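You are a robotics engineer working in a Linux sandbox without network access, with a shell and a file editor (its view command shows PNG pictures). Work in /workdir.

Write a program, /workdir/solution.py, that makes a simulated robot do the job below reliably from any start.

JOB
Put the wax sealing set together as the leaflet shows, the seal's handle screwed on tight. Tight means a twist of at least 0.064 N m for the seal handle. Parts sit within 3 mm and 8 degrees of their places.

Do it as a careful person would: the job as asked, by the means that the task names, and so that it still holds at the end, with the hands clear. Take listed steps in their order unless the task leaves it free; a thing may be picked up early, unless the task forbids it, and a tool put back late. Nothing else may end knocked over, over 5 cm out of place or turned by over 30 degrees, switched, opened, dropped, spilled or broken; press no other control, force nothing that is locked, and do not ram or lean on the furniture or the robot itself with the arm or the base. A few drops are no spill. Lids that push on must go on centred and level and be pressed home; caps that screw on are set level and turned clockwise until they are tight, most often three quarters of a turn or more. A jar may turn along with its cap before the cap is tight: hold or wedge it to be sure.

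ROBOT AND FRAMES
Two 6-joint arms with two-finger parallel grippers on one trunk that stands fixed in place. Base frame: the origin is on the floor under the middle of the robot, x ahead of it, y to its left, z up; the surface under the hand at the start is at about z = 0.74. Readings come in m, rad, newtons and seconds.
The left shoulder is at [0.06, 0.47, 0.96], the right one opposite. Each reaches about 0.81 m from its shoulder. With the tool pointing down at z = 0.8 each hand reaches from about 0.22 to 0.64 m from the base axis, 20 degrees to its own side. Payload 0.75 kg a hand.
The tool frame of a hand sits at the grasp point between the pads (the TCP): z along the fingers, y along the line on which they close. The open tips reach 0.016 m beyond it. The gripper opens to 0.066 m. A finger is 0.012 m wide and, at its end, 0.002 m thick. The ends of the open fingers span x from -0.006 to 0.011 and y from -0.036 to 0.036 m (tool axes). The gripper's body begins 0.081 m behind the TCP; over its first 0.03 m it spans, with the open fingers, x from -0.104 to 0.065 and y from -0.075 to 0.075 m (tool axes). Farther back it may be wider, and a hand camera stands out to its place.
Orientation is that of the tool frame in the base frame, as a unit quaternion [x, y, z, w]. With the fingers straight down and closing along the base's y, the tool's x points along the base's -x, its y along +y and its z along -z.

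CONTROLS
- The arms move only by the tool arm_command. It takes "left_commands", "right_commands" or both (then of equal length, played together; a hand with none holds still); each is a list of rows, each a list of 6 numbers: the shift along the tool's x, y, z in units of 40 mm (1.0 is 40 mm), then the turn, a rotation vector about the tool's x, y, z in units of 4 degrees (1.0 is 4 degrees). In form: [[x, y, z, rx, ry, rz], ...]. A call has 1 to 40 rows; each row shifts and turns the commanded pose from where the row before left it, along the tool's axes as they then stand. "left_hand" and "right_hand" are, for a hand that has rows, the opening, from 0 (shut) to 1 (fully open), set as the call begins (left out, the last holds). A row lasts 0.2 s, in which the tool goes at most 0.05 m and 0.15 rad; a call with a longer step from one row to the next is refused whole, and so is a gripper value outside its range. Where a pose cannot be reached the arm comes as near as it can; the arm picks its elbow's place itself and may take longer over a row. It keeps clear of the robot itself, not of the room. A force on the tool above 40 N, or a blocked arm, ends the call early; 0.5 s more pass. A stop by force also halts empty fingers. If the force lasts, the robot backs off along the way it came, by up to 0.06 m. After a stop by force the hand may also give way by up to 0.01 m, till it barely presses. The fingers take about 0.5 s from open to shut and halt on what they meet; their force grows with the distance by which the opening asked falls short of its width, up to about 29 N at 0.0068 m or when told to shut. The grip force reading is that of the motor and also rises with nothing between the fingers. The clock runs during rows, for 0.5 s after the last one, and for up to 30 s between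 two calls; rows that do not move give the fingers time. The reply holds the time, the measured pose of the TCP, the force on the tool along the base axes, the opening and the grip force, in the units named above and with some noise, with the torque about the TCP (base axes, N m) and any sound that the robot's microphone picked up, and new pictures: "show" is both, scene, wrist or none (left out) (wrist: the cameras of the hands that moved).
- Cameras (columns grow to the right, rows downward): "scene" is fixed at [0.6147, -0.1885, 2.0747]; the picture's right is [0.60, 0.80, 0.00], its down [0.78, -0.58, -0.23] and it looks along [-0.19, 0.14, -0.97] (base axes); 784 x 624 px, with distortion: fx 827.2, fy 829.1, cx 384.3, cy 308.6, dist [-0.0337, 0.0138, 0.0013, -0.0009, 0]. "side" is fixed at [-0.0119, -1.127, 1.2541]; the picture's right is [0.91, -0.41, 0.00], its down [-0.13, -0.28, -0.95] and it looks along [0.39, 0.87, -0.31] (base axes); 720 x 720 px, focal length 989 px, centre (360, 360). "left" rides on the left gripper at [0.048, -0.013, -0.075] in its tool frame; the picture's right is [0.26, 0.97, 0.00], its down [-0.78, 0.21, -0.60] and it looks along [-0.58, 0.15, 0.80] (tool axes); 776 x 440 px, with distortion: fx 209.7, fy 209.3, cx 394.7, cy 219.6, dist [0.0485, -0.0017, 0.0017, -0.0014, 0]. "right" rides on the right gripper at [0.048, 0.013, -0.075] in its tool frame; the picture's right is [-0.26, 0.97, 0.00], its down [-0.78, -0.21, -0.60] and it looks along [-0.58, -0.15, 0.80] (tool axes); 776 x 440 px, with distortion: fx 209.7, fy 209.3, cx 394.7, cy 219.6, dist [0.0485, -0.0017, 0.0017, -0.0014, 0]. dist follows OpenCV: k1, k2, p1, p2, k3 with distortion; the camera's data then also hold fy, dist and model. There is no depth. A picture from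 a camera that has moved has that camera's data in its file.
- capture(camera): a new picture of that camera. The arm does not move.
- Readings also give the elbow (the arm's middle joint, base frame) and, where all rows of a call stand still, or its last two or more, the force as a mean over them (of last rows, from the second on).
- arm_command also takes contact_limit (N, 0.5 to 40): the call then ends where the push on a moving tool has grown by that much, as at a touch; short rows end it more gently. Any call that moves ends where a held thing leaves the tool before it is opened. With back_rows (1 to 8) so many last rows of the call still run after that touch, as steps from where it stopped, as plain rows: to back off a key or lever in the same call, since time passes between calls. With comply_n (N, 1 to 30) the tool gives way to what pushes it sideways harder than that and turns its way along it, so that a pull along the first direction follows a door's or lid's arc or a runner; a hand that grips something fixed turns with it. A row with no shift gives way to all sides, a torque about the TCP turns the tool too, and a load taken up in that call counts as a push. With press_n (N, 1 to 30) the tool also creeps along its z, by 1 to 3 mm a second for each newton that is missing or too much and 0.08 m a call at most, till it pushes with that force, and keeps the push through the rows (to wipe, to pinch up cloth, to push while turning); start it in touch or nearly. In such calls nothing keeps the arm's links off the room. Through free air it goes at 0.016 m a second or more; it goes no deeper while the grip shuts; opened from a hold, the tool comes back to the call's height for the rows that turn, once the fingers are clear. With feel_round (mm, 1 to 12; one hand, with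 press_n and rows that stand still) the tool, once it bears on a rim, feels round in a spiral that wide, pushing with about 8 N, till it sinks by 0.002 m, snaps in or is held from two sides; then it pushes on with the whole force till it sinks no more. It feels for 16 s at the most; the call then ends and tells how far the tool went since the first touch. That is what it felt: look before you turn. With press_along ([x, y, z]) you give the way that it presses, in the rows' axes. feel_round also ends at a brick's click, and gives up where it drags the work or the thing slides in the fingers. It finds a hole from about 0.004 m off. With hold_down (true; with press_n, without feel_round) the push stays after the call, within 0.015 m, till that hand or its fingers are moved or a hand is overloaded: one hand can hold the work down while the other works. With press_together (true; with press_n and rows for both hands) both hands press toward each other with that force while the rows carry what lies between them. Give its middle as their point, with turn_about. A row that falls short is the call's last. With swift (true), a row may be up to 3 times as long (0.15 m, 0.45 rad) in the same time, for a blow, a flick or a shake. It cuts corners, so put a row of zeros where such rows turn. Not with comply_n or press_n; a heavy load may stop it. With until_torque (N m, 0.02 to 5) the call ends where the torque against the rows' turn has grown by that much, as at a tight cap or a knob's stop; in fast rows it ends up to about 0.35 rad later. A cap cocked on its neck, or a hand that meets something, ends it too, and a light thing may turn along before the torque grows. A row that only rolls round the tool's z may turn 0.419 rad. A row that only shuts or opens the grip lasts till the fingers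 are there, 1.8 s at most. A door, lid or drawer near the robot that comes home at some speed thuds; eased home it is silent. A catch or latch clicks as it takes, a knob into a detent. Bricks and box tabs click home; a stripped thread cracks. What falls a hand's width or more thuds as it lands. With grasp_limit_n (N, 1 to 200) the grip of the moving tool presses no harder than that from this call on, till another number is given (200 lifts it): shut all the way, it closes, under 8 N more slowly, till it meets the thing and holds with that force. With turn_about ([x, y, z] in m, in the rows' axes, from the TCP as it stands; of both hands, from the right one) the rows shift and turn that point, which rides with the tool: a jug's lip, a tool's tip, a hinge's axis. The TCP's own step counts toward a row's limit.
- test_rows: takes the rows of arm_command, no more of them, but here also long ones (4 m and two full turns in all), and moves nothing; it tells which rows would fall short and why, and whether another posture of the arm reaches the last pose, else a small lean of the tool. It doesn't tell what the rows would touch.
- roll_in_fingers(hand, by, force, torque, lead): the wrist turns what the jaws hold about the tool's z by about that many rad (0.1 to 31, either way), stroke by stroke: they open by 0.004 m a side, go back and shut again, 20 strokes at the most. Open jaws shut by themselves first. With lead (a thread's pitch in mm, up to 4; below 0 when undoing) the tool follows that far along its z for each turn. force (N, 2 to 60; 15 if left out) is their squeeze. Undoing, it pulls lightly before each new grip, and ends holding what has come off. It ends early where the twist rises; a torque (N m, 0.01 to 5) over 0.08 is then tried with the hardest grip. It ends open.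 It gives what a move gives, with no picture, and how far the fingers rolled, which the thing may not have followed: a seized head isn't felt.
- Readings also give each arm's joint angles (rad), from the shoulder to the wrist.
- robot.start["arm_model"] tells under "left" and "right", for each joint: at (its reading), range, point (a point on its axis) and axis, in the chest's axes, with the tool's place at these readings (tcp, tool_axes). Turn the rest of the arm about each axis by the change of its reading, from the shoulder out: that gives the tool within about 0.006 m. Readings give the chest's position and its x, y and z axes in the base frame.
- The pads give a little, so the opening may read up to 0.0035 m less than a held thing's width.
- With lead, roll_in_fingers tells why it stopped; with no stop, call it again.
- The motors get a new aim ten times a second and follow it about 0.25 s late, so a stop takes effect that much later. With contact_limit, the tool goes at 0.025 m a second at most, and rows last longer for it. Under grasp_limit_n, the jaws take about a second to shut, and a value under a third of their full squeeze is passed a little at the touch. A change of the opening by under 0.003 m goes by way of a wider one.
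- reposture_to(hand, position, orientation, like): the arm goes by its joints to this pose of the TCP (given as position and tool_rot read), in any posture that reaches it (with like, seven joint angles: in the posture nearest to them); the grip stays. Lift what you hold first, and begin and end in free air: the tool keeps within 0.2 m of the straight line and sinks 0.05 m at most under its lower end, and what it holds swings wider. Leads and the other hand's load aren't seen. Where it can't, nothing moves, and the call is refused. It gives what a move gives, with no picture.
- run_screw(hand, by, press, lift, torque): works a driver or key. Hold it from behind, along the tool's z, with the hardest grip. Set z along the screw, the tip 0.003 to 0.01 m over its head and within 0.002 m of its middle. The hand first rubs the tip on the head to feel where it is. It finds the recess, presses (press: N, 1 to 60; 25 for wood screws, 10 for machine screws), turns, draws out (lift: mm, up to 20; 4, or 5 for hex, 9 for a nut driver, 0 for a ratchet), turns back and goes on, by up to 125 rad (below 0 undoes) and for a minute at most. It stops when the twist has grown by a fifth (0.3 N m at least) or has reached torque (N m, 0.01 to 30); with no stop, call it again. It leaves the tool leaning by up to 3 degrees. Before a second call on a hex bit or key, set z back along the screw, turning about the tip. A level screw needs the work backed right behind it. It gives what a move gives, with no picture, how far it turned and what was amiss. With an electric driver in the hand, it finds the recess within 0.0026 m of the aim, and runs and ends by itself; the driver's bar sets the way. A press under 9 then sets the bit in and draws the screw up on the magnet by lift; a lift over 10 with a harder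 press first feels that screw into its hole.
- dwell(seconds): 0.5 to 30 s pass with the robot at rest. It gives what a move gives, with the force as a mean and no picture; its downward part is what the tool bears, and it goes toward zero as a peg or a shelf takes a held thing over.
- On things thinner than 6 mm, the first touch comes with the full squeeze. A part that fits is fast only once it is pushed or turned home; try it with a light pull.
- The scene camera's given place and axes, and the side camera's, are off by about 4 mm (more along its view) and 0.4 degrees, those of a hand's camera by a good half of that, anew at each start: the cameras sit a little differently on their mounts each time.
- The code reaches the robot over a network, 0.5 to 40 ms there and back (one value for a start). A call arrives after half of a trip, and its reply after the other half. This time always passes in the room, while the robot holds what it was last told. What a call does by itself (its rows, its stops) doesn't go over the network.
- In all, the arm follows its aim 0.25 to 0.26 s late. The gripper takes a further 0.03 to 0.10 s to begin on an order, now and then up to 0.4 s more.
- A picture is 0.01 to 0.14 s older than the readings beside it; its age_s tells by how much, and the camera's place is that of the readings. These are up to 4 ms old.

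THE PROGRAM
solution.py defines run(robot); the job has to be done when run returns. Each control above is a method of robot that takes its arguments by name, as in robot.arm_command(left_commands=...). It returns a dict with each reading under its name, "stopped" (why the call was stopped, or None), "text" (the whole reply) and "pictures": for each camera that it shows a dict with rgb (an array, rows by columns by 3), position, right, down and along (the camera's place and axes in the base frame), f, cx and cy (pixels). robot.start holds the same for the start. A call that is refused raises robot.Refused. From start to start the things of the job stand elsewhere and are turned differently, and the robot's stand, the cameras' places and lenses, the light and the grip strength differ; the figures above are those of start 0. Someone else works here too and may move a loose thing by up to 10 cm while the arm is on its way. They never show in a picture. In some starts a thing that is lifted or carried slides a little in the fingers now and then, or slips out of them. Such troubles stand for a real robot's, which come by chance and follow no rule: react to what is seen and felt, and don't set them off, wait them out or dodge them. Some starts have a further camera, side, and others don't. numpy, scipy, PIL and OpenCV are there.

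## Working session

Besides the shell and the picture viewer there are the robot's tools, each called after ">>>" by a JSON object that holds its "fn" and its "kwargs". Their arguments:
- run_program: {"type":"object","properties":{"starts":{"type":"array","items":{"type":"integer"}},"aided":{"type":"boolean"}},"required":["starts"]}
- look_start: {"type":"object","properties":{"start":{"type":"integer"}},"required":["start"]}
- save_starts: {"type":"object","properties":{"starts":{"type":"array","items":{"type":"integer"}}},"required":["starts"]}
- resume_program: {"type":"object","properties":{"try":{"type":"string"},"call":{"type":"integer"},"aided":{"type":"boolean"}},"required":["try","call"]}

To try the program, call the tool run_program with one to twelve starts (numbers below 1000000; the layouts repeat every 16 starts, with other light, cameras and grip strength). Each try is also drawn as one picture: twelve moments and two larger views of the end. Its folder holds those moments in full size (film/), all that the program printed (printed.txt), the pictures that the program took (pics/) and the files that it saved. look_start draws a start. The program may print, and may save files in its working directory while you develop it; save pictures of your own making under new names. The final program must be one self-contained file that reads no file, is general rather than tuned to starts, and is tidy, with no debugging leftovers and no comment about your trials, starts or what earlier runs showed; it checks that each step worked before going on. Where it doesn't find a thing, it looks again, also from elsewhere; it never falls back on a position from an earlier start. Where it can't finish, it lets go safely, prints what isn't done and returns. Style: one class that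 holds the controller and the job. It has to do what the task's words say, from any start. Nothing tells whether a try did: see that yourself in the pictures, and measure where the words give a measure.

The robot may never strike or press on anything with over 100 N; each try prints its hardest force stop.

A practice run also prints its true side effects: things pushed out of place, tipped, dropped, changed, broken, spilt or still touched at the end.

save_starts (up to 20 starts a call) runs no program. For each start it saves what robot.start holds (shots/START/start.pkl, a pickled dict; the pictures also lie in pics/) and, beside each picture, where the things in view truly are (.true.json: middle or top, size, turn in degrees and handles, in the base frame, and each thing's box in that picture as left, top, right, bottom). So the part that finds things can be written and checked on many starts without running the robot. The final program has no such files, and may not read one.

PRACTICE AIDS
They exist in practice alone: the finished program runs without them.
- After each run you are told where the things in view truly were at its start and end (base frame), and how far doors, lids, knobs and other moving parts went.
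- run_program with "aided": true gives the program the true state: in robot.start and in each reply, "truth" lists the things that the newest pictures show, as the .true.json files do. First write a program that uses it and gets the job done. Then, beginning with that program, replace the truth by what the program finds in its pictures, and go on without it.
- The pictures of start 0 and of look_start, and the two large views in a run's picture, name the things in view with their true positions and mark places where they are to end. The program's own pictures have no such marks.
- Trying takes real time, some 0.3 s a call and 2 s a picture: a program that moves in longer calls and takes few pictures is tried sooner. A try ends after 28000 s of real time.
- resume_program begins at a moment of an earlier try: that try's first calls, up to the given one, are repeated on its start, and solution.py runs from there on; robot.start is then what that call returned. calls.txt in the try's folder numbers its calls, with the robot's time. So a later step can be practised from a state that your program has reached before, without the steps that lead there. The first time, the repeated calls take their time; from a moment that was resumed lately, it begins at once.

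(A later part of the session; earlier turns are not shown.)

View /workdir/runs/055_start314/pics/040_scene.png

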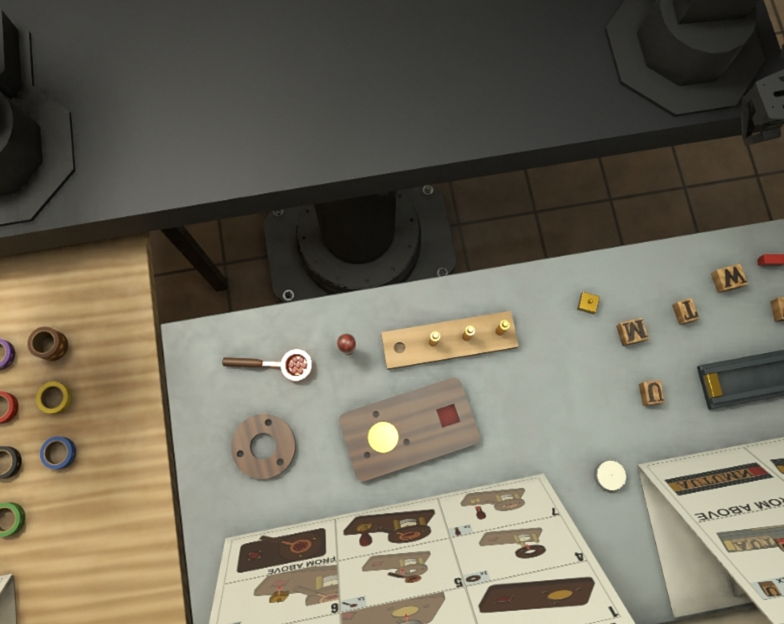

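```bash
cd /workdir; cat src/a_scene.py src/d_find.py
```

```text
# ------------------------------------------------------------------ the table from above

# The picture from above: a pixel's size, its far left corner on the table, its columns and rows.
GRAIN, CORNER, EXTENT = 1.5 * MM, np.array([0.78, 0.48]), (640, 380)
DARK_WOOD = [(0.22, -0.13, -0.5, 0.1, 0.09, 0.35), (0.14, -0.08, -0.2, 0.04, 0.05, 0.15)]
LIGHT_WOOD = [(0.19, -0.28, 0.08, 0.09, 0.1, 0.25)]
WHITE = [(0.01, -0.03, 0.4, 0.08, 0.12, 0.17)]
RED = [(0.5, -0.1, -0.55, 0.15, 0.15, 0.4), (0.85, -0.08, -1.1, 0.25, 0.15, 0.45)]
BRASS = [(0.25, -1.0, -0.1, 0.15, 0.3, 0.55), (0.08, -0.35, 0.1, 0.07, 0.15, 0.45), (0.02, -0.5, 0.4, 0.09, 0.25, 0.15),
         *WHITE]
COPPER = [(0.5, -0.5, -0.75, 0.13, 0.13, 0.45)]
BARE = [(0, 0, -0.15, 0.06, 0.06, 0.4)]


def looks(tint, patches, period, *rests, gaps=()):
    """How a thing shows from above: its colour at these points, after what turn it looks the same, how it lies.

    A tint lists log(red / green), log(blue / green) and log(green) against the table, then their tolerances.
    A rest is a height and a pitch (mm, degrees). Gaps are points at which it has another colour.
    """
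    poses = [pose((0, 0, z * MM), rot((0, pitch * DEG, 0))) for z, pitch in rests]
    return SimpleNamespace(tint=np.array(tint), patches=np.array(patches) * MM, gaps=np.reshape(gaps, (-1, 3)) * MM,
                           period=period * DEG, rests=poses)


LOOKS = {
    "board": looks(DARK_WOOD, list(product((15, 30, 75), (-35, -22, 22, 35), [14])), 360, (0, 0),
                   gaps=STOVE + circle(10, 12)),
    "rack": looks(LIGHT_WOOD, list(product((-84, -46, 0, 46, 84), (-18, 18), [11.7])), 180, (0, 0)),
    "ring": looks(DARK_WOOD, circle(23, 9.7), 120, (0, 0), gaps=HOLES + 8 * UP),
    "spoon": looks(RED + COPPER, circle(6, -5), 360, (15, 6.6), (1.8, 185.3)),
    "tealight": looks(WHITE, circle(11, 15), 0, (0, 0)),
    "handle": looks(RED, circle(5, 52), 0, (0, 0), (7, 83.5)),
    "head": looks(BRASS, circle(8, 7), 90, (0, 0), (11.9, 90), (17, 141)),
    **dict.fromkeys(PILLARS, looks(BRASS, list(product([0], (-3.7, 0, 3.7), range(12, 45, 8))), 0, (6, 90), (0, 0))),
}


def on_table(column, row):
    return np.stack(np.broadcast_arrays(CORNER[0] - GRAIN * row, CORNER[1] - GRAIN * column, TABLE), -1)


def lifted(points, eye, height):
    """Where the rays from eye to these points pass that high over the table."""
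    return eye + (points - eye) * (1 - height / (eye[2] - TABLE))


def overhead(view, T):
    """The view of a camera at T, redrawn as if it looked straight down, with its colours against the table's."""
    points = on_table(*np.meshgrid(*map(np.arange, EXTENT)))
    source = project(view, apply(inv(T), points)).astype(np.float32)
    cy, cx = (CORNER - T[:2, 3]) / GRAIN
    top = make_view(dict(rgb=cv2.remap(view.rgb, source, None, cv2.INTER_CUBIC), position=T[:3, 3], cx=cx, cy=cy,
                         right=(0, -1, 0), down=(-1, 0, 0), along=(0, 0, -1), f=(T[2, 3] - TABLE) / GRAIN))
    top.masked[~shows(view, source)] = 1
    colours = np.log(top.tones + 8) @ np.array([[1, 0, 0], [-1, -1, 1], [0, 1, 0]], np.float32)
    middle = (np.abs(points[..., :2] - (0.47, 0)) < (0.12, 0.3)).all(-1) & (top.masked == 0)
    top.colours = colours - np.median(colours[middle], 0)
    return top


def tinted(colours, tint):
    """How well colours fit a tint, from 0 to 1."""
    return np.max([np.exp(-0.5 * (((colours - t[:3]) / t[3:]) ** 2).sum(-1)) for t in np.array(tint, np.float32)], 0)


def likely_places(top, name, rest, farthest):
    """The poses on the table, up to so far ahead, at which a thing resting that way best fits the view from above."""
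    look, eye, body = LOOKS[name], top.given[:3, 3], SHAPES[name]
    period = look.period if tilt_of(rest) < 0.5 else 2 * np.pi
    anchor = apply(rest, look.patches.mean(0))
    centred = pose(anchor * [-1, -1, 0]) @ rest
    reach = norm(apply(centred, body.skin)[:, :2]).max()
    half = int(reach / GRAIN / (1 - 0.07 / (eye[2] - TABLE))) + 16
    layers = [np.maximum(edge_maps(top, 1) @ np.float32(way[:2]), -0.05) for way in circle(1, 0, 12)]
    colour = tinted(top.colours, look.tint)
    layers = np.pad(layers + [0.4 * colour, -0.2 * cv2.blur(colour, (3, 3))], ((0, 0), (half, half), (half, half)))
    unmasked = SimpleNamespace(**{**vars(top), "masked": 0 * top.masked})
    best, yaws = np.zeros((2, *EXTENT[::-1]), np.float32)
    for yaw in np.linspace(0, period, int(period * reach / (3 * GRAIN)) + 1, endpoint=False):
        T = inv(top.given) @ flat(*np.clip(eye[:2], (0.4, -0.1), (0.5, 0.1)), TABLE, yaw) @ centred
        rows = outline(unmasked, body, T)
        pixels, normals = edge_pixels(top, T, rows[::len(rows) // 150 + 1])
        ways = np.floor(np.arctan2(*normals.T[::-1]) / np.pi * 12).astype(int) % 12
        patches, gaps = (project(top, apply(T, points)) for points in (look.patches, look.gaps))
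        score = np.zeros_like(best)
        for at, kinds in ((pixels, ways), (patches, [12] * len(patches)), (gaps, [13] * len(gaps))):
            at = np.clip(np.rint(at - project(top, apply(T, look.patches.mean(0)))).astype(int) + half, 0, 2 * half)
            for k, (x, y) in zip(kinds, at):
                cv2.scaleAdd(layers[k, y:y + EXTENT[1], x:x + EXTENT[0]], 1 / len(at), score, score)
        yaws[score > best], best = yaw, np.maximum(best, score)
    best[:int((CORNER[0] - farthest) / GRAIN)] = 0
    peaks = np.argwhere((best == cv2.dilate(best, np.ones((15, 15)))) & (best > 0.3))
    for row, column in peaks[np.argsort(-best[tuple(peaks.T)])[:15]]:
        yield flat(*lifted(on_table(column, row), eye, anchor[2])[:2], TABLE, yaws[row, column]) @ centred


def standing_places(view, back, name, centre, farthest):
    """The poses near centre at which a tall round thing, standing on the table, best fits a view (back: its frame)."""
    steps = np.arange(-0.12, 0.12, MM)
    points = np.r_[centre[:2], TABLE] + np.stack(np.broadcast_arrays(steps[:, None], steps, 0), -1).reshape(-1, 3)
    facing = np.arctan2(*(points - inv(back)[:3, 3]).T[1::-1])
    poses = nudged_poses(pose(), np.c_[points, facing[:, None] * UP])
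    plain = shows(view, project(view, apply(back, points + 0.03 * UP))) & (points[:, 0] < farthest)
    rows = outline(view, SHAPES[name], back @ poses[np.argmin(norm(points[:, :2] - centre[:2]) + ~plain)])
    if len(rows) >= 12:
        scores = [edge_scores(view, back @ some, rows[::len(rows) // 60 + 1], 1) for some in np.array_split(poses, 4)]
        scores = (plain * np.concatenate(scores)).reshape(len(steps), -1)
        peaks = np.flatnonzero((scores == cv2.dilate(scores, np.ones((7, 7)))) & (scores > 0.1))
        yield from poses[peaks[np.argsort(-scores.flat[peaks])[:20]]]


def leaflet_foot(top, board):
    """How far ahead the leaflet stands: the first long edge across the table behind the board."""
    far, y = apply(board, SHAPES["board"].skin)[:, 0].max(), np.linspace(-0.17, 0.17, 110)
    feet, slants = np.arange(far + 0.008, far + 0.16, GRAIN), np.linspace(-0.1, 0.1, 21)
    x = feet[:, None, None] + slants[:, None] * y
    pixels = np.stack(np.broadcast_arrays(CORNER[1] - board[1, 3] - y, CORNER[0] - x), -1) / GRAIN
    pixels = pixels.reshape(-1, len(y), 2).astype(np.float32)
    level = -cv2.remap(edge_maps(top, 1)[..., 0], pixels, None, cv2.INTER_LINEAR)
    lines = level.mean(1).reshape(x.shape[:2]).max(1)
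    return feet[np.argmax(lines > max(0.2, 0.5 * lines.max()))]

    # -------------------------------------------------------------- finding things

    def riders(self, name):
        return [other for other in self.parts() if self.parent[other] == name]

    def fit_at(self, view, name, T, doubt):
        """Fits a thing that rests near T to the picture; None if too little of it would show."""
        back = inv(self.where(view.camera))
        turn, rows = np.kron(np.eye(2), back[:3, :3]), self.edges_of(view, name, T)
        if len(rows) >= 12:
            return locate(view, back @ T, rows, turn @ doubt @ turn.T, self.rng)

    def off_seat(self, name, point):
        """How far a point lies from a part's place on the board."""
        return norm((self.where("board") @ PARTS[name].seats[0])[:3, 3] - point) if "board" in self.local else np.inf

    def rate(self, view, top, name, T, doubt=RESTING):
        """How well a thing at T fits the picture by its edges and its colour, from 0 to 1.

        The scene camera cannot tell the tealight from its empty brass recess, which may glare just as white.
        """
        if name == "tealight" and view.camera == "scene" and self.off_seat(name, T[:3, 3]) < 0.02:
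            return 0.0
        fit = self.fit_at(view, name, T, doubt)
        if fit is None or fit.share < (FOUND if view.camera == "scene" else PLAIN * FAINT.get(name, 1)):
            return 0.0
        T, look = self.where(view.camera) @ fit.pose, LOOKS[name]
        pixels = np.rint(project(top, apply(inv(top.given) @ T, look.patches))).astype(int)
        column, row = np.clip(pixels, 0, np.array(EXTENT) - 1).T
        patches = apply(T, look.patches)
        if any(depth_in(SHAPES[other], apply(inv(self.where(other)), patches)).max() > -MM
               for other in set(self.parts()) - self.lost - {name}):
            return 0.0
        misses = sum(other == name and norm(at - patches.mean(0)[:2]) < 0.015 for other, at in self.missed)
        return fit.share ** 2 * np.sqrt(tinted(top.colours[row, column], look.tint).mean()) * 0.75 ** misses

    def come_to_rest(self, name, T, eye):
        """How a part that shows from eye as if it lay on the table at T lies on the things there, if any."""
        others = [(SHAPES[other], inv(self.where(other))) for other in set(self.parts()) - self.lost - {name}
                  if norm(self.where(other)[:3, 3] - T[:3, 3]) < 0.2]
        centre, heights = LOOKS[name].patches.mean(0), np.arange(0, 76, 2) * MM
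        ray = eye - apply(T, centre)
        for step in range(4):
            skin, middle = apply(T, SHAPES[name].skin), apply(T, centre)
            columns = skin[:, None] * [1, 1, 0] + (TABLE + heights[:, None] + 2 * MM) * UP
            solid = np.zeros(columns.shape[:2], bool)
            for body, back in others:
                solid |= depth_in(body, apply(back, columns)) > MM
            if not step and not solid.any():
                return None
            floor, arms = TABLE + (solid * (heights + 4 * MM)).max(1), (skin - middle)[:, [1, 0]] * [1, -1]
            lift, *tilts = linprog([1] + [MM] * 4, -np.c_[np.ones(len(skin)), arms, -arms], skin[:, 2] - floor,
                                   bounds=[(None, None)] + [(0, 0.25)] * 4).x
            turn = rot((tilts[0] - tilts[2], tilts[1] - tilts[3], 0))
            T = pose(middle + lift * ray / ray[2], turn) @ pose(-middle) @ T
        return T

    def odds(self, name, T):
        """How likely a thing is to be at T: near where it left the hand, or else not far from the board."""
        at = apply(T, LOOKS[name].patches.mean(0))[:2]
        if name in self.left_at:
            return np.interp(norm(at - self.left_at[name][:2]), (0.12, 0.3), (1.6, 0))
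        away = 0 if name == "board" or "board" in self.lost else norm(at - self.where("board")[:2, 3])
        return np.interp(away, (0.3, 0.42), (1, 0.5))

    def resting_places(self, view, top, name):
        """Where a thing may lie, on the table or on other things, as odds, parent, pose and doubt.

        Only a hand's camera is near enough to tell whether the head or the spoon is right side up.
        """
        for rest in LOOKS[name].rests[:1 if name in TUMBLERS and view.camera == "scene" else None]:
            doubt = RESTING + (tilt_of(rest) > DEG) * spread(0.5, 1) + (tilt_of(rest) > 1) * spread((3, 3, 0), 0)
            places = likely_places(top, name, rest, CORNER[0] if name == "board" else self.leaflet)
            if name in RODS and name in self.left_at and tilt_of(rest) < DEG:
                places = standing_places(view, inv(self.where(view.camera)), name, self.left_at[name], self.leaflet)
            for T in places:
                if name == "board" and self.riders(name) and T[:3, 0] @ self.where(name)[:3, 0] < 0:
                    T = T @ flat(0, 0, 0, np.pi)
                odds = self.odds(name, T) * (0.85 if name in TUMBLERS and tilt_of(rest) > 1 else 1)
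                if odds and name in PARTS and (U := self.come_to_rest(name, T, top.given[:3, 3])) is not None:
                    yield 0.6 * odds, None, U, doubt + spread((1, 1, 3), 4)
                    odds *= 0.5
                if odds:
                    yield odds, None, T, doubt

    def own_places(self, name):
        """The places made for a part that it may be in, or have tipped from, given like resting places."""
        if name in PILLARS and "rack" not in self.lost:
            for hole in RACK_HOLES:
                yield 1.7, "rack", hole, spread(0.4, 0.7)
        if name in self.left_at and self.off_seat(name, self.left_at[name]) < 0.04:
            seat, yaw = PARTS[name].seats[0], yaw_of(self.relative(name, "board")[0])
            for turn in range(0, 360, 4 if name == "spoon" else 360):
                yield 1.3, "board", flat(*seat[:3, 3], yaw + turn * DEG), spread(1, 2)
            for turn in range(-30, 31, 5) if name == "spoon" else ():
                yield 1.2, None, self.where("board") @ seat @ flat(0, 0, 0, turn * DEG) @ TIPPED_SPOON, spread(2, 4)

    def spot(self, view, top, name):
        """Seeks a thing anywhere on the table and takes it into the belief; gives whether it is found."""
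        merit = 0.3 if name in self.lost else max(0.3, 1.3 * self.rate(view, top, name, self.where(name)))
        rated = [(odds * self.rate(view, top, name, self.where(parent) @ T, RESTING if parent else doubt),
                  parent, T, doubt)
                 for odds, parent, T, doubt in [*self.own_places(name), *self.resting_places(view, top, name)]]
        score, parent, T, doubt = max(rated, key=lambda place: place[0], default=[0] * 4)
        if score <= merit:
            return False
        self.suppose(name, parent, T, doubt + (parent is None) * spread((30, 30, 0), (0, 0, 20)))
        if parent == "board":
            self.doubted.add(name)
        elif parent is None:
            fit = self.fit_at(view, name, T, doubt)
            self.correct(name, view.camera, fit.pose, fit.information)
            self.loosen(name, 0.3 * doubt)
        if name == "head":
            self.turn_head(view)
        return True

    def map_table(self, top):
        """Notes the other things on the table, and the table's own extent."""
        points = on_table(*np.meshgrid(*map(np.arange, EXTENT)))
        bare = (tinted(cv2.blur(top.colours, (3, 3)), BARE) > 0.3) & (points[..., 0] < self.leaflet - 0.004)
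        bare = cv2.morphologyEx(np.uint8(bare & (top.masked == 0)), cv2.MORPH_OPEN, np.ones((5, 5)))
        regions = cv2.findContours(bare, cv2.RETR_EXTERNAL, cv2.CHAIN_APPROX_SIMPLE)[0]
        table = cv2.fillConvexPoly(0 * bare, cv2.convexHull(max(regions, key=cv2.contourArea)), 1)
        inside = cv2.distanceTransform(table, cv2.DIST_L2, 3) * GRAIN
        for name in set(self.parts()) - self.lost:
            mask_hull(top, apply(inv(top.given) @ self.where(name), SHAPES[name].skin), 4)
        other = np.uint8((inside > 0.01) & (bare == 0) & (top.masked == 0))
        other = cv2.morphologyEx(other, cv2.MORPH_OPEN, np.ones((5, 5)))
        self.clutter = lifted(points[::3, ::3][other[::3, ::3] > 0], top.given[:3, 3], 0.024)
        self.ground = points[::10, ::10][inside[::10, ::10] > 0.035]

    def review(self, camera):
        """Checks the loose things against a new picture and seeks those that are lost or have moved."""
        view = self.capture(camera)
        seen = self.take_in(view)
        top = overhead(view, self.where(view.camera))
        for name in LOOKS:
            moved = (camera == "scene" and name not in [*seen, *self.left_at] and self.parent.get(name, name) is None
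                     and len(self.edges_of(view, name)) > 20)
            if (name in self.lost or moved) and self.spot(view, top, name):
                self.lost.discard(name)
                if name == "board" and camera == "scene" and not len(self.ground):
                    self.leaflet = leaflet_foot(top, self.where(name))
        if camera == "scene" and "board" not in self.lost and not any(map(self.held, SIDES)):
            self.map_table(top)

    def search_near(self, hand, x, y):
        """Seeks the lost things about a point on the table with a hand's camera."""
        point = np.array([x, y, TABLE])
        if self.lost and self.view_from(hand, point - 0.06 * heading(bearing(hand, point)), 0.16):
            self.review(hand)

    def survey(self):
        """Finds what is lost: where a hand last had it, with the scene camera, with the arms elsewhere, and all over."""
        for x, y, _ in [self.left_at[name] for name in sorted(self.lost & set(self.left_at))]:
            for hand in sorted(SIDES, key=lambda hand: -SIDES[hand] * y):
                self.search_near(hand, x, y)
        for ahead in (0.26, 0.12):
            for hand in SIDES:
                self.park(hand, ahead)
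            self.review("scene")
            if not self.lost:
                return
            self.left_at = {name: at for name, at in self.left_at.items() if name not in self.lost}
        for behind, y in product((0.08, 0.2), (0.24, 0.08, -0.08, -0.24)):
            self.search_near("left" if y > 0 else "right", self.leaflet - behind, y)
        if self.lost:
            raise RuntimeError("cannot find: " + ", ".join(sorted(self.lost)))

    def align(self, hand):
        """Learns an arm's errors from what its camera shows of the board and the rack."""
        seen = []
        for name, distance in [("board", 0.13), ("rack", 0.1), ("board", 0.18), ("rack", 0.16)]:
            if len(seen) < 2 and self.view_from(hand, self.where(name)[:3, 3], distance):
                seen += {name} & set(self.look(hand))
        if not seen:
            raise RuntimeError(f"the {hand} hand's camera does not find the board")
        self.aligned.add(hand)
```

```bash
cd /workdir; cat src/c_move.py src/e_hand.py
```

```text
    # -------------------------------------------------------------- moving

    def send(self, hand, aims, still=0, **options):
        """Plays joint aims as rows."""
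        rows, T = [], forward(hand, self.aim[hand])[0]
        for q in aims:
            U = forward(hand, q)[0]
            step = gap(T, U)
            count = int(max(norm(step[:3]) / 0.045, norm(step[3:]) / 0.14)) + 1
            for _ in range(count):
                rows.append((np.r_[step[:3] @ T[:3, :3] / 0.04, step[3:] @ T[:3, :3] / (4 * DEG)] / count).tolist())
                T = nudge(T, step / count)
            self.aim[hand] = q
        rows += [[0.0] * 6] * still
        for start in range(0, len(rows), 40):
            self.take_reply(self.robot.arm_command(**{hand + "_commands": rows[start:start + 40]}, **options))
            if why := self.reply["stopped"]:
                self.anchor(hand)
                raise RuntimeError(why)

    def take_reply(self, reply):
        self.reply = reply
        for hand in SIDES:
            self.note_joints(hand, self.read_joints(hand))

    def anchor(self, hand):
        """After a stop the commanded pose is unknown: commands the pose where the arm stands."""
        self.aim[hand] = self.joints[hand] + self.lag[hand]
        T = forward(hand, self.aim[hand])[0]
        self.take_reply(self.robot.reposture_to(hand=hand, position=T[:3, 3].tolist(),
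                                                orientation=Rotation.from_matrix(T[:3, :3]).as_quat().tolist()))

    def follow(self, hand, path, still=0, push=0.0, since=None, **options):
        """Goes through these joint readings, leading each joint by its friction, and pushing down by so many newtons.

        A first row takes up the friction, where the arm stands or at the readings since. With a push the shoulder
        is led up only where it plainly has to rise. Without one, the lag and the shoulder's friction are learned
        from where the arm comes to rest.
        """
        aims, last = [], self.joints[hand] if since is None else since
        for q in path:
            change = q - last + np.array([0, 0.25e-3, 0, 0, 0, 0]) * push
            self.way[hand] = np.where(np.abs(change) > 2e-4, np.sign(change), self.way[hand])
            load = push * jacobian(hand, q, apply(forward(hand, q)[0], TIP))[2]
            lead = self.lag[hand] + self.friction[hand] * self.way[hand] - load / STIFFNESS
            aims += [last + lead] * (len(path) > 1 and not aims) + [q + lead]
            last = q
        self.send(hand, aims, still, **options)
        if not push:
            short = 0.8 * (last - self.joints[hand])
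            friction, way = self.friction[hand], self.way[hand]
            wider = np.clip(friction[1] + short[1] * way[1] / 2, 0.01, 0.028) - friction[1]
            friction[1] += wider
            short[1] -= wider * way[1]
            self.lag[hand] = np.clip(self.lag[hand] + short, SAG - MOST_LAG, SAG + MOST_LAG)

    def readings_for(self, hand, T):
        """What the joints read when the tool truly is at T."""
        return backward(hand, T @ inv(self.local[hand])) - self.offset[hand]

    def glide(self, hand, goal, pace=0.015, **options):
        """Takes the tool along a straight line, by pace a row."""
        T = self.where(hand)
        step = gap(T, goal)
        count = int(max(norm(step[:3]), 0.2 * norm(step[3:])) / pace) + 1
        shares = np.arange(1, count + 1) / count
        self.follow(hand, [self.within_reach(hand, nudge(T, step * share)) for share in shares], **options)

    def miss(self, hand, goal, point):
        """The step that takes a point of the tool to where it is with the tool at goal."""
        return gap(self.where(hand) @ pose(point), goal @ pose(point))

    def creep(self, hand, miss, point):
        """One small step by miss at a point of the tool, sparing the shoulder a reversal where it can."""
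        weights = 1 / np.array([0.3 * MM] * 2 + [1.5 * MM] + [0.5 * DEG] * 3)
        q = self.joints[hand]
        J = jacobian(hand, q + self.offset[hand], apply(self.where(hand), point)) * weights[:, None]
        for _ in range(2):
            step = np.linalg.solve(J.T @ J + np.eye(6) / 0.02 ** 2, J.T @ (miss * weights))
            J = J * ((step * self.way[hand] > 0) | (np.abs(step) > 0.3 * FRICTION))
        if step[2] < 0 and q[2] + step[2] < STRETCHED:
            raise RuntimeError(f"the {hand} arm is at the end of its reach")
        self.follow(hand, [q + step])

    def settle(self, hand, goal, point=TIP, across=0.6, height=2.0, turn=1.0):
        """Creeps until a point of the tool is within these bounds (mm, degrees) of its place at goal, or is blocked."""
        for _ in range(8):
            miss = self.miss(hand, goal, point)
            if miss[2] < -5 * MM and self.reply[hand + "_contact_force"][2] > 12:
                break
            if norm(miss[:2]) < across * MM and abs(miss[2]) < height * MM and norm(miss[3:]) < turn * DEG:
                break
            self.creep(hand, 0.7 * miss, point)

    def grip(self, hand, width):
        """Opens or shuts the fingers to a width."""
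        self.send(hand, [], 4, **{hand + "_hand": float(np.clip(width / JAW, 0, 1))})

    # -------------------------------------------------------------- keeping clear

    def held(self, hand):
        return next((name for name in self.parts() if self.parent[name] == hand), None)

    def obstacles(self, *without):
        """Points on everything that stands on the table."""
        skins = [apply(self.where(name), SHAPES[name].skin) for name in self.parts()
                 if name not in without and self.parent[name] not in SIDES]
        return np.concatenate([self.clutter, *skins])

    def room(self, T, width, obstacles):
        """How far the hand at T keeps from the obstacles, the table and the leaflet, beyond a margin."""
        corners = np.concatenate([both_fingers(FINGER, width).reshape(-1, 3), HOUSING.reshape(-1, 3)])
        points = apply(T, corners)
        behind = (self.leaflet - points[:, 0]) * np.cos(LEAFLET_LEAN) + (points[:, 2] - TABLE) * np.sin(LEAFLET_LEAN)
        room = np.min(np.minimum(points[:, 2] - TABLE, behind - 4 * MM) - 0.06 * norm(corners - TIP))
        near = apply(inv(T), obstacles[norm(obstacles - T[:3, 3]) < 0.2])
        return min(room, np.min(-depth_in_hand(near, width) - 0.06 * norm(near - TIP), initial=1.0))

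    def travel(self, hand, goal, width=None):
        """Goes up, over and down to goal, as low as is safe for the hand and what it holds."""
        name, obstacles = self.held(hand), self.obstacles()
        start, wide = self.where(hand), max(self.width(hand), width or 0)

        def clear(q):
            T = forward(hand, q + self.offset[hand])[0]
            room = self.room(T, wide, obstacles)
            if name:
                U = T @ self.local[name]
                room = min(room, apply(U, SHAPES[name].skin)[:, 2].min() - TABLE - 0.01,
                           -depth_in(SHAPES[name], apply(inv(U), obstacles)).max())
            return room

        ways = []
        for level in min(start[2, 3], goal[2, 3]) + np.arange(0, 0.2, 0.012):
            ends = [self.within_reach(hand, raised(T, max(0, level - T[2, 3]))) for T in (start, goal)]
            count = int(np.max(np.abs(ends[1] - ends[0]) / [0.04, 0.04, 0.08, 0.1, 0.1, 0.13])) + 2
            ways.append((min(map(clear, np.linspace(*ends, 2 * count))), level, ends, count))
            if ways[-1][0] > CLEARANCE:
                break
        _, level, path, count = max(ways, key=lambda way: way[0])
        if level > start[2, 3] + 0.003:
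            self.glide(hand, raised(start, level - start[2, 3]))
        opening = {} if width is None else {hand + "_hand": min(width / JAW, 1.0)}
        ease = np.sin(np.linspace(0, np.pi / 2, int(1.3 * count) + 1)[1:]) ** 2
        self.follow(hand, path[0] + ease[:, None] * (path[-1] - path[0]), 1, **opening)
        if level > goal[2, 3] + 0.003:
            self.glide(hand, goal, still=1)

    def within_reach(self, hand, T):
        """The joint readings for T, drawn in toward the shoulder if the arm would be stretched."""
        out = (T[:3, 3] - HAND * T[:3, 2] - shoulder(hand)) * [1, 1, 0]
        for _ in range(30):
            q = self.readings_for(hand, T)
            if q[2] >= STRETCHED:
                break
            T = nudge(T, np.r_[-0.002 * unit(out), 0, 0, 0])
        return q

    def strain(self, hand, T, margin=0.0):
        """How awkward poses are for an arm; infinite out of reach.

        Those near the trunk or within margin of a joint's end count heavily, and those like one at which a step
        failed count somewhat.
        """
        q = self.readings_for(hand, T)
        strain = (np.maximum([0, 0, 1, 0, 0.6, 0] - q, 0) ** 2 @ [0, 0, 6, 0, 3, 0] + q ** 2 @ [0, 0, 0, 0.25, 0, 0.06]
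                  + 1.5 * (np.pi - tilt_of(T)) ** 2)
        for U in self.failed_at[hand]:
            alike = np.clip((T[..., :3, :3] * U[:3, :3]).sum((-1, -2)) - 2.5, 0, None)
            strain = strain + 3 * alike * (norm(T[..., :2, 3] - U[:2, 3]) < 0.04)
        slack = np.minimum((q - LOW) * [1, 1, 1, 1, 2, 1], 10 * (HIGH - q)).min(-1)
        cramped = (slack < margin) | (norm(T[..., :2, 3] - HAND * T[..., :2, 2]) < TRUNK)
        return np.where(slack < 0, np.inf, strain + AWKWARD * cramped)

    def park(self, hand, ahead=0.26):
        """Takes a hand out of the other's way and out of the scene camera's view of the work."""
        tip = (0.38, 0.3 * SIDES[hand], 0.87) if self.held(hand) else (ahead, (0.72 - ahead) * SIDES[hand], 0.97)
        goal = pointing(tip, (ahead - 0.22) * SIDES[hand], 0)
        if norm(self.where(hand)[:3, 3] - goal[:3, 3]) > 0.06:
            self.travel(hand, goal)

    def view_from(self, hand, point, distance):
        """Brings a hand's camera to bear on a point about that far beyond the fingertips; gives whether it could."""
        self.park(OTHER[hand])
        obstacles = self.obstacles()
        for away, lean in product(distance + np.array([0, 0.04, 0.08]), np.arange(5, 60, 5) * DEG):
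            T = pointing(point, bearing(hand, point), lean) @ pose((-0.02, 0, -away))
            if self.strain(hand, T) < np.inf and self.room(T, JAW, obstacles) > 0.03:
                self.travel(hand, T, None if self.held(hand) else JAW)
                return True
        return False

    # -------------------------------------------------------------- taking and putting

    def blindness(self, hand, T, point):
        """A cost for the seated spoon's standing between a point and the camera of a hand at T."""
        if not self.seated("spoon"):
            return 0.0
        sight = point + np.linspace(0.3, 1, 12)[:, None] * (apply(T, MOUNTS[hand][:3, 3]) - point)
        return 3 * max(0, 1 + depth_in(SHAPES["spoon"], apply(inv(self.where("spoon")), sight)).max() / 0.024)

    def plan(self, name, start, ends):
        """The easiest hand, grasp and end for taking a part from start (None: as it is held) to one of the ends."""
        kind, obstacles, cramps = PARTS[name], self.obstacles(name), {}
        hands, grasps, widths, costs = SIDES, kind.grasps, kind.widths, kind.costs
        if start is None:
            hands, grasps = [self.parent[name]], inv(self.local[name])[None]
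            widths, costs = [self.width(hands[0])], 0
        elif tilt_of(start) > 30 * DEG:
            costs = np.where(widths > STUD, costs, np.inf)

        def cramp(T, width):
            key = (np.round(T, 3) + 0).tobytes(), width
            if key not in cramps:
                room = self.room(T, width, obstacles)
                cramps[key] = np.inf if room < -2.5 * MM else max(0, 1 - room / (2 * MM)) ** 2
            return cramps[key]

        best = SimpleNamespace(cost=np.inf)
        for hand, turn in product(hands, [pose()] if start is None else labellings(name, start)):
            strains = costs + self.strain(hand, ends[:, None] @ grasps, 0.06 * (start is not None))
            if start is not None:
                strains = strains + self.strain(hand, start @ turn @ grasps, 0.06)
            for end, k in zip(*np.unravel_index(np.argsort(strains, None), strains.shape)):
                cost = strains[end, k]
                if cost >= best.cost:
                    break
                if start is not None:
                    cost += cramp(start @ turn @ grasps[k], widths[k] + PLAY)
                if cost < best.cost:
                    cost += cramp(ends[end] @ grasps[k], widths[k] + RELEASE)
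                    cost += (name != "spoon") * self.blindness(hand, ends[end] @ grasps[k], ends[end, :3, 3])
                if cost < best.cost:
                    best = SimpleNamespace(cost=cost, hand=hand, grasp=grasps[k], width=widths[k], end=end, turn=turn)
        return best

    def plan_stopover(self, name, start, rests=None):
        """The easiest plan by way of a place on the bare table, where the part is set down and taken anew.

        An overturned spoon is stood on its rim there, so that it settles right side up, or else just laid better.
        """
        overturned = name == "spoon" and start is not None and tilt_of(start) > np.pi / 2
        rests = REARED_SPOON + LOOKS[name].rests[1:] if overturned else rests or LOOKS[name].rests[:2]
        turns = inv(PARTS[name].seats[0]) @ PARTS[name].seats
        others, ground = cKDTree(self.obstacles(name)[:, :2]), cKDTree(self.ground[:, :2])
        middle = self.ground[np.abs(self.ground[:, 1]) < 0.25]
        best, tried = SimpleNamespace(cost=np.inf), 0
        for point in self.rng.permutation(np.repeat(middle, 4, 0)):
            site = flat(*point, self.rng.uniform(0, 2 * np.pi))
            place = site @ rests[tried % len(rests)]
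            settled = site @ LOOKS[name].rests[0] if overturned and tilt_of(place) < np.pi / 2 else place
            skin = apply(settled, SHAPES[name].skin)[:, :2]
            if tried >= 30 * len(rests) + 150 / len(turns):
                break
            if others.query(skin)[0].min() > 0.012 and ground.query(skin)[0].max() < 0.025:
                tried += 1
                plan = self.plan(name, start, place @ turns)
                if plan.cost < best.cost:
                    plan.place = place @ turns[plan.end]
                    onward = self.plan(name, settled, self.where("board") @ PARTS[name].seats).cost
                    plan.cost += min(onward, 50) if start is None or tilt_of(start) > 10 * DEG else onward
                    plan.cost += WOBBLY * (name in PILLARS and tilt_of(place) < DEG) + AWKWARD * (tilt_of(place) > 2)
                    best = min(best, plan, key=lambda plan: plan.cost)
        return best

    def holds(self, hand, name):
        return self.width(hand) > 0.5 * MM and np.abs(self.width(hand) + MM - PARTS[name].widths).min() < 0.005

    def take(self, name, plan):
        """Picks a part up, and checks by the fingers' width and a picture that the hand has it.

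        Gives False, with the hand still clear, if a closer look shows that the plan does not fit.
        """
        self.relabel(name, plan.turn)
        hand, grasp, planned = plan.hand, plan.grasp, self.where(name) @ plan.grasp

        def goal(height=0.0):
            return raised(self.where(name) @ grasp, height)

        def plan_fits():
            self.look(hand, name)
            return norm(gap(planned, goal()) * [1, 1, 1, 0.06, 0.06, 0.06]) < 0.012

        over = apply(self.where(name), SHAPES[name].skin)[:, 2].max() - apply(goal(), TIP)[2]
        self.park(OTHER[hand])
        self.travel(hand, goal(over + 0.03), JAW)
        self.loosen(name, spread((0.5, 0.5, 0), (0, 0, 1)))
        if not plan_fits():
            return False
        self.glide(hand, goal(over + 0.008), still=1, **{hand + "_hand": min((plan.width + PLAY) / JAW, 1.0)})
        if not plan_fits():
            return False
        self.glide(hand, goal(0.004), 0.006)
        self.look(hand)
        self.settle(hand, goal(), across=0.8, height=1.3)
        if norm(self.miss(hand, goal(), TIP)[:3]) > 0.008:
            raise RuntimeError(f"the {hand} hand does not get to the {name}")
        holder = self.parent[name]
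        self.attach(name, hand)
        self.fumbles = 0
        if holder:
            self.loosen(holder, spread((2, 2, 0), (0, 0, 1.5)))
        self.grip(hand, 0)
        self.local[name][1, 3] -= apply(self.local[name] @ grasp, TIP)[1]
        self.loosen(name, spread(1, 2.5))
        if not self.holds(hand, name):
            raise self.loss("missed by the fingers", name)
        self.glide(hand, raised(self.where(hand), 0.02), 0.006)
        self.look(hand, name)
        return True

    def offset_under(self, name):
        """Half of how far the tops of the parts that this one fits onto stand off their places on the board."""
        tops = [apply(self.local[other], SHAPES[other].high * UP) - PARTS[other].seats[0, :3, 3]
                for other in UNDER.get(name, ())]
        return np.mean(tops or [0 * UP], 0) * [0.5, 0.5, 0]

    def sink(self, hand, goal, point, entry, across):
        """Lowers a held part in small steps, only while it is in line, until it is down or something bears it."""
        owed, free = 0.0, (self.lag[hand].copy(), self.friction[hand].copy())
        for _ in range(26):
            miss = self.miss(hand, goal, point)
            height = -miss[2]
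            if height < -0.7 * MM:
                break
            lined = norm(miss[:2]) < across * MM or height < entry - 1.5 * MM
            miss = 0.7 * miss
            miss[2] = -2.2 * MM if lined else min(0, entry + 2 * MM - height)
            self.creep(hand, miss, point)
            went = height + self.miss(hand, goal, point)[2]
            owed = max(0, owed - miss[2] - went) * (1 if went < MM and height - went < entry + 2 * MM else 0.5)
            if owed < 2 * MM:
                free = self.lag[hand].copy(), self.friction[hand].copy()
            borne = height < 0.8 * MM or self.reply[hand + "_contact_force"][2] > 7
            if owed > 9 * MM or (went < 0.3 * MM and owed > 3 * MM and borne):
                break
        self.lag[hand], self.friction[hand] = free

    def put(self, name, parent, seat):
        """Sets the held part on a seat in the parent's frame, trying again where it catches, and lets go."""
        hand, needed = self.parent[name], [name, parent] if parent else []
        entry, across = (PARTS[name].entry, 0.6) if parent else (0.0, 3)
        aside, short = 0 * UP, PARTS[name].short

        def goal(height=0.0):
            shift = aside + self.offset_under(name) if parent else aside
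            return raised(self.where(parent) @ pose(shift) @ seat, height) @ inv(self.local[name])

        def mark():
            return apply(self.local[name], PARTS[name].mark)

        def check(doubt=NO_DOUBT):
            """Looks, and gives the part's height over its seat."""
            self.loosen(name, doubt)
            self.look(hand, *needed, wanted=[name])
            return -self.miss(hand, goal(), mark())[2]

        self.park(OTHER[hand])
        self.travel(hand, goal(entry + 0.018))
        height = check(spread(0.5, 1.5))
        for aside in np.r_[np.zeros((2, 3)), circle(0.8 * MM, 0, 4)]:
            if height < entry + 0.003:
                self.glide(hand, raised(self.where(hand), entry + 0.01 - height), 0.005)
                check(spread(0.3, 0.7))
            if self.strain(hand, goal(entry + 0.003)) == np.inf:
                raise RuntimeError(f"the {name} does not reach its place as it is held")
            self.glide(hand, goal(entry + 0.008), 0.005)
            check()
            self.settle(hand, goal(entry + 0.003), mark(), across)
            check()
            for _ in range(2):
                self.sink(hand, goal(short), mark(), entry, across)
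                height = check(spread(0.5, 1))
                if not 2.1 * MM < height < entry - 1.5 * MM:
                    break
            down = height < max(2.1 * MM, entry / 2.5)
            if down or not parent:
                break
        if height > entry + (-1.5 * MM if parent and name in RODS else 0.007):
            raise RuntimeError(f"the {name} does not come down to its place")
        self.follow(hand, [self.joints[hand]])
        self.release(name, parent)
        if down and parent:
            self.local[name] = flat(*seat[:3, 3], yaw_of(self.local[name]))
        self.grip(hand, self.width(hand) + RELEASE)
        self.lift_clear(hand, name)
        self.look(hand, name)

    def release(self, name, parent):
        """Takes a part to have left the hand."""
        self.attach(name, parent)
        self.loosen(name, spread(1, 2))
        self.left_at[name] = self.where(name)[:3, 3]

    def lift_clear(self, hand, name):
        top = apply(self.where(name), SHAPES[name].skin)[:, 2].max()
        height = max(0.02, top + 0.015 - apply(self.where(hand), TIP)[2])
        self.lag[hand] = SAG.copy()
        self.glide(hand, raised(self.where(hand), height), 0.008, still=1)

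    def set_down(self, name):
        """Puts a held part on the bare table: the way it rests there, or else the way it hangs in the hand."""
        hanging = pointing(0 * UP, 0, 0) @ self.local[name]
        lowest = min(0, apply(hanging, SHAPES[name].skin)[:, 2].min())
        for rests in (None, [raised(hanging, 0.004 - lowest)]):
            if (plan := self.plan_stopover(name, None, rests)).cost < np.inf:
                return self.put(name, None, plan.place)
        raise RuntimeError(f"there is no place to set the {name} down")
```

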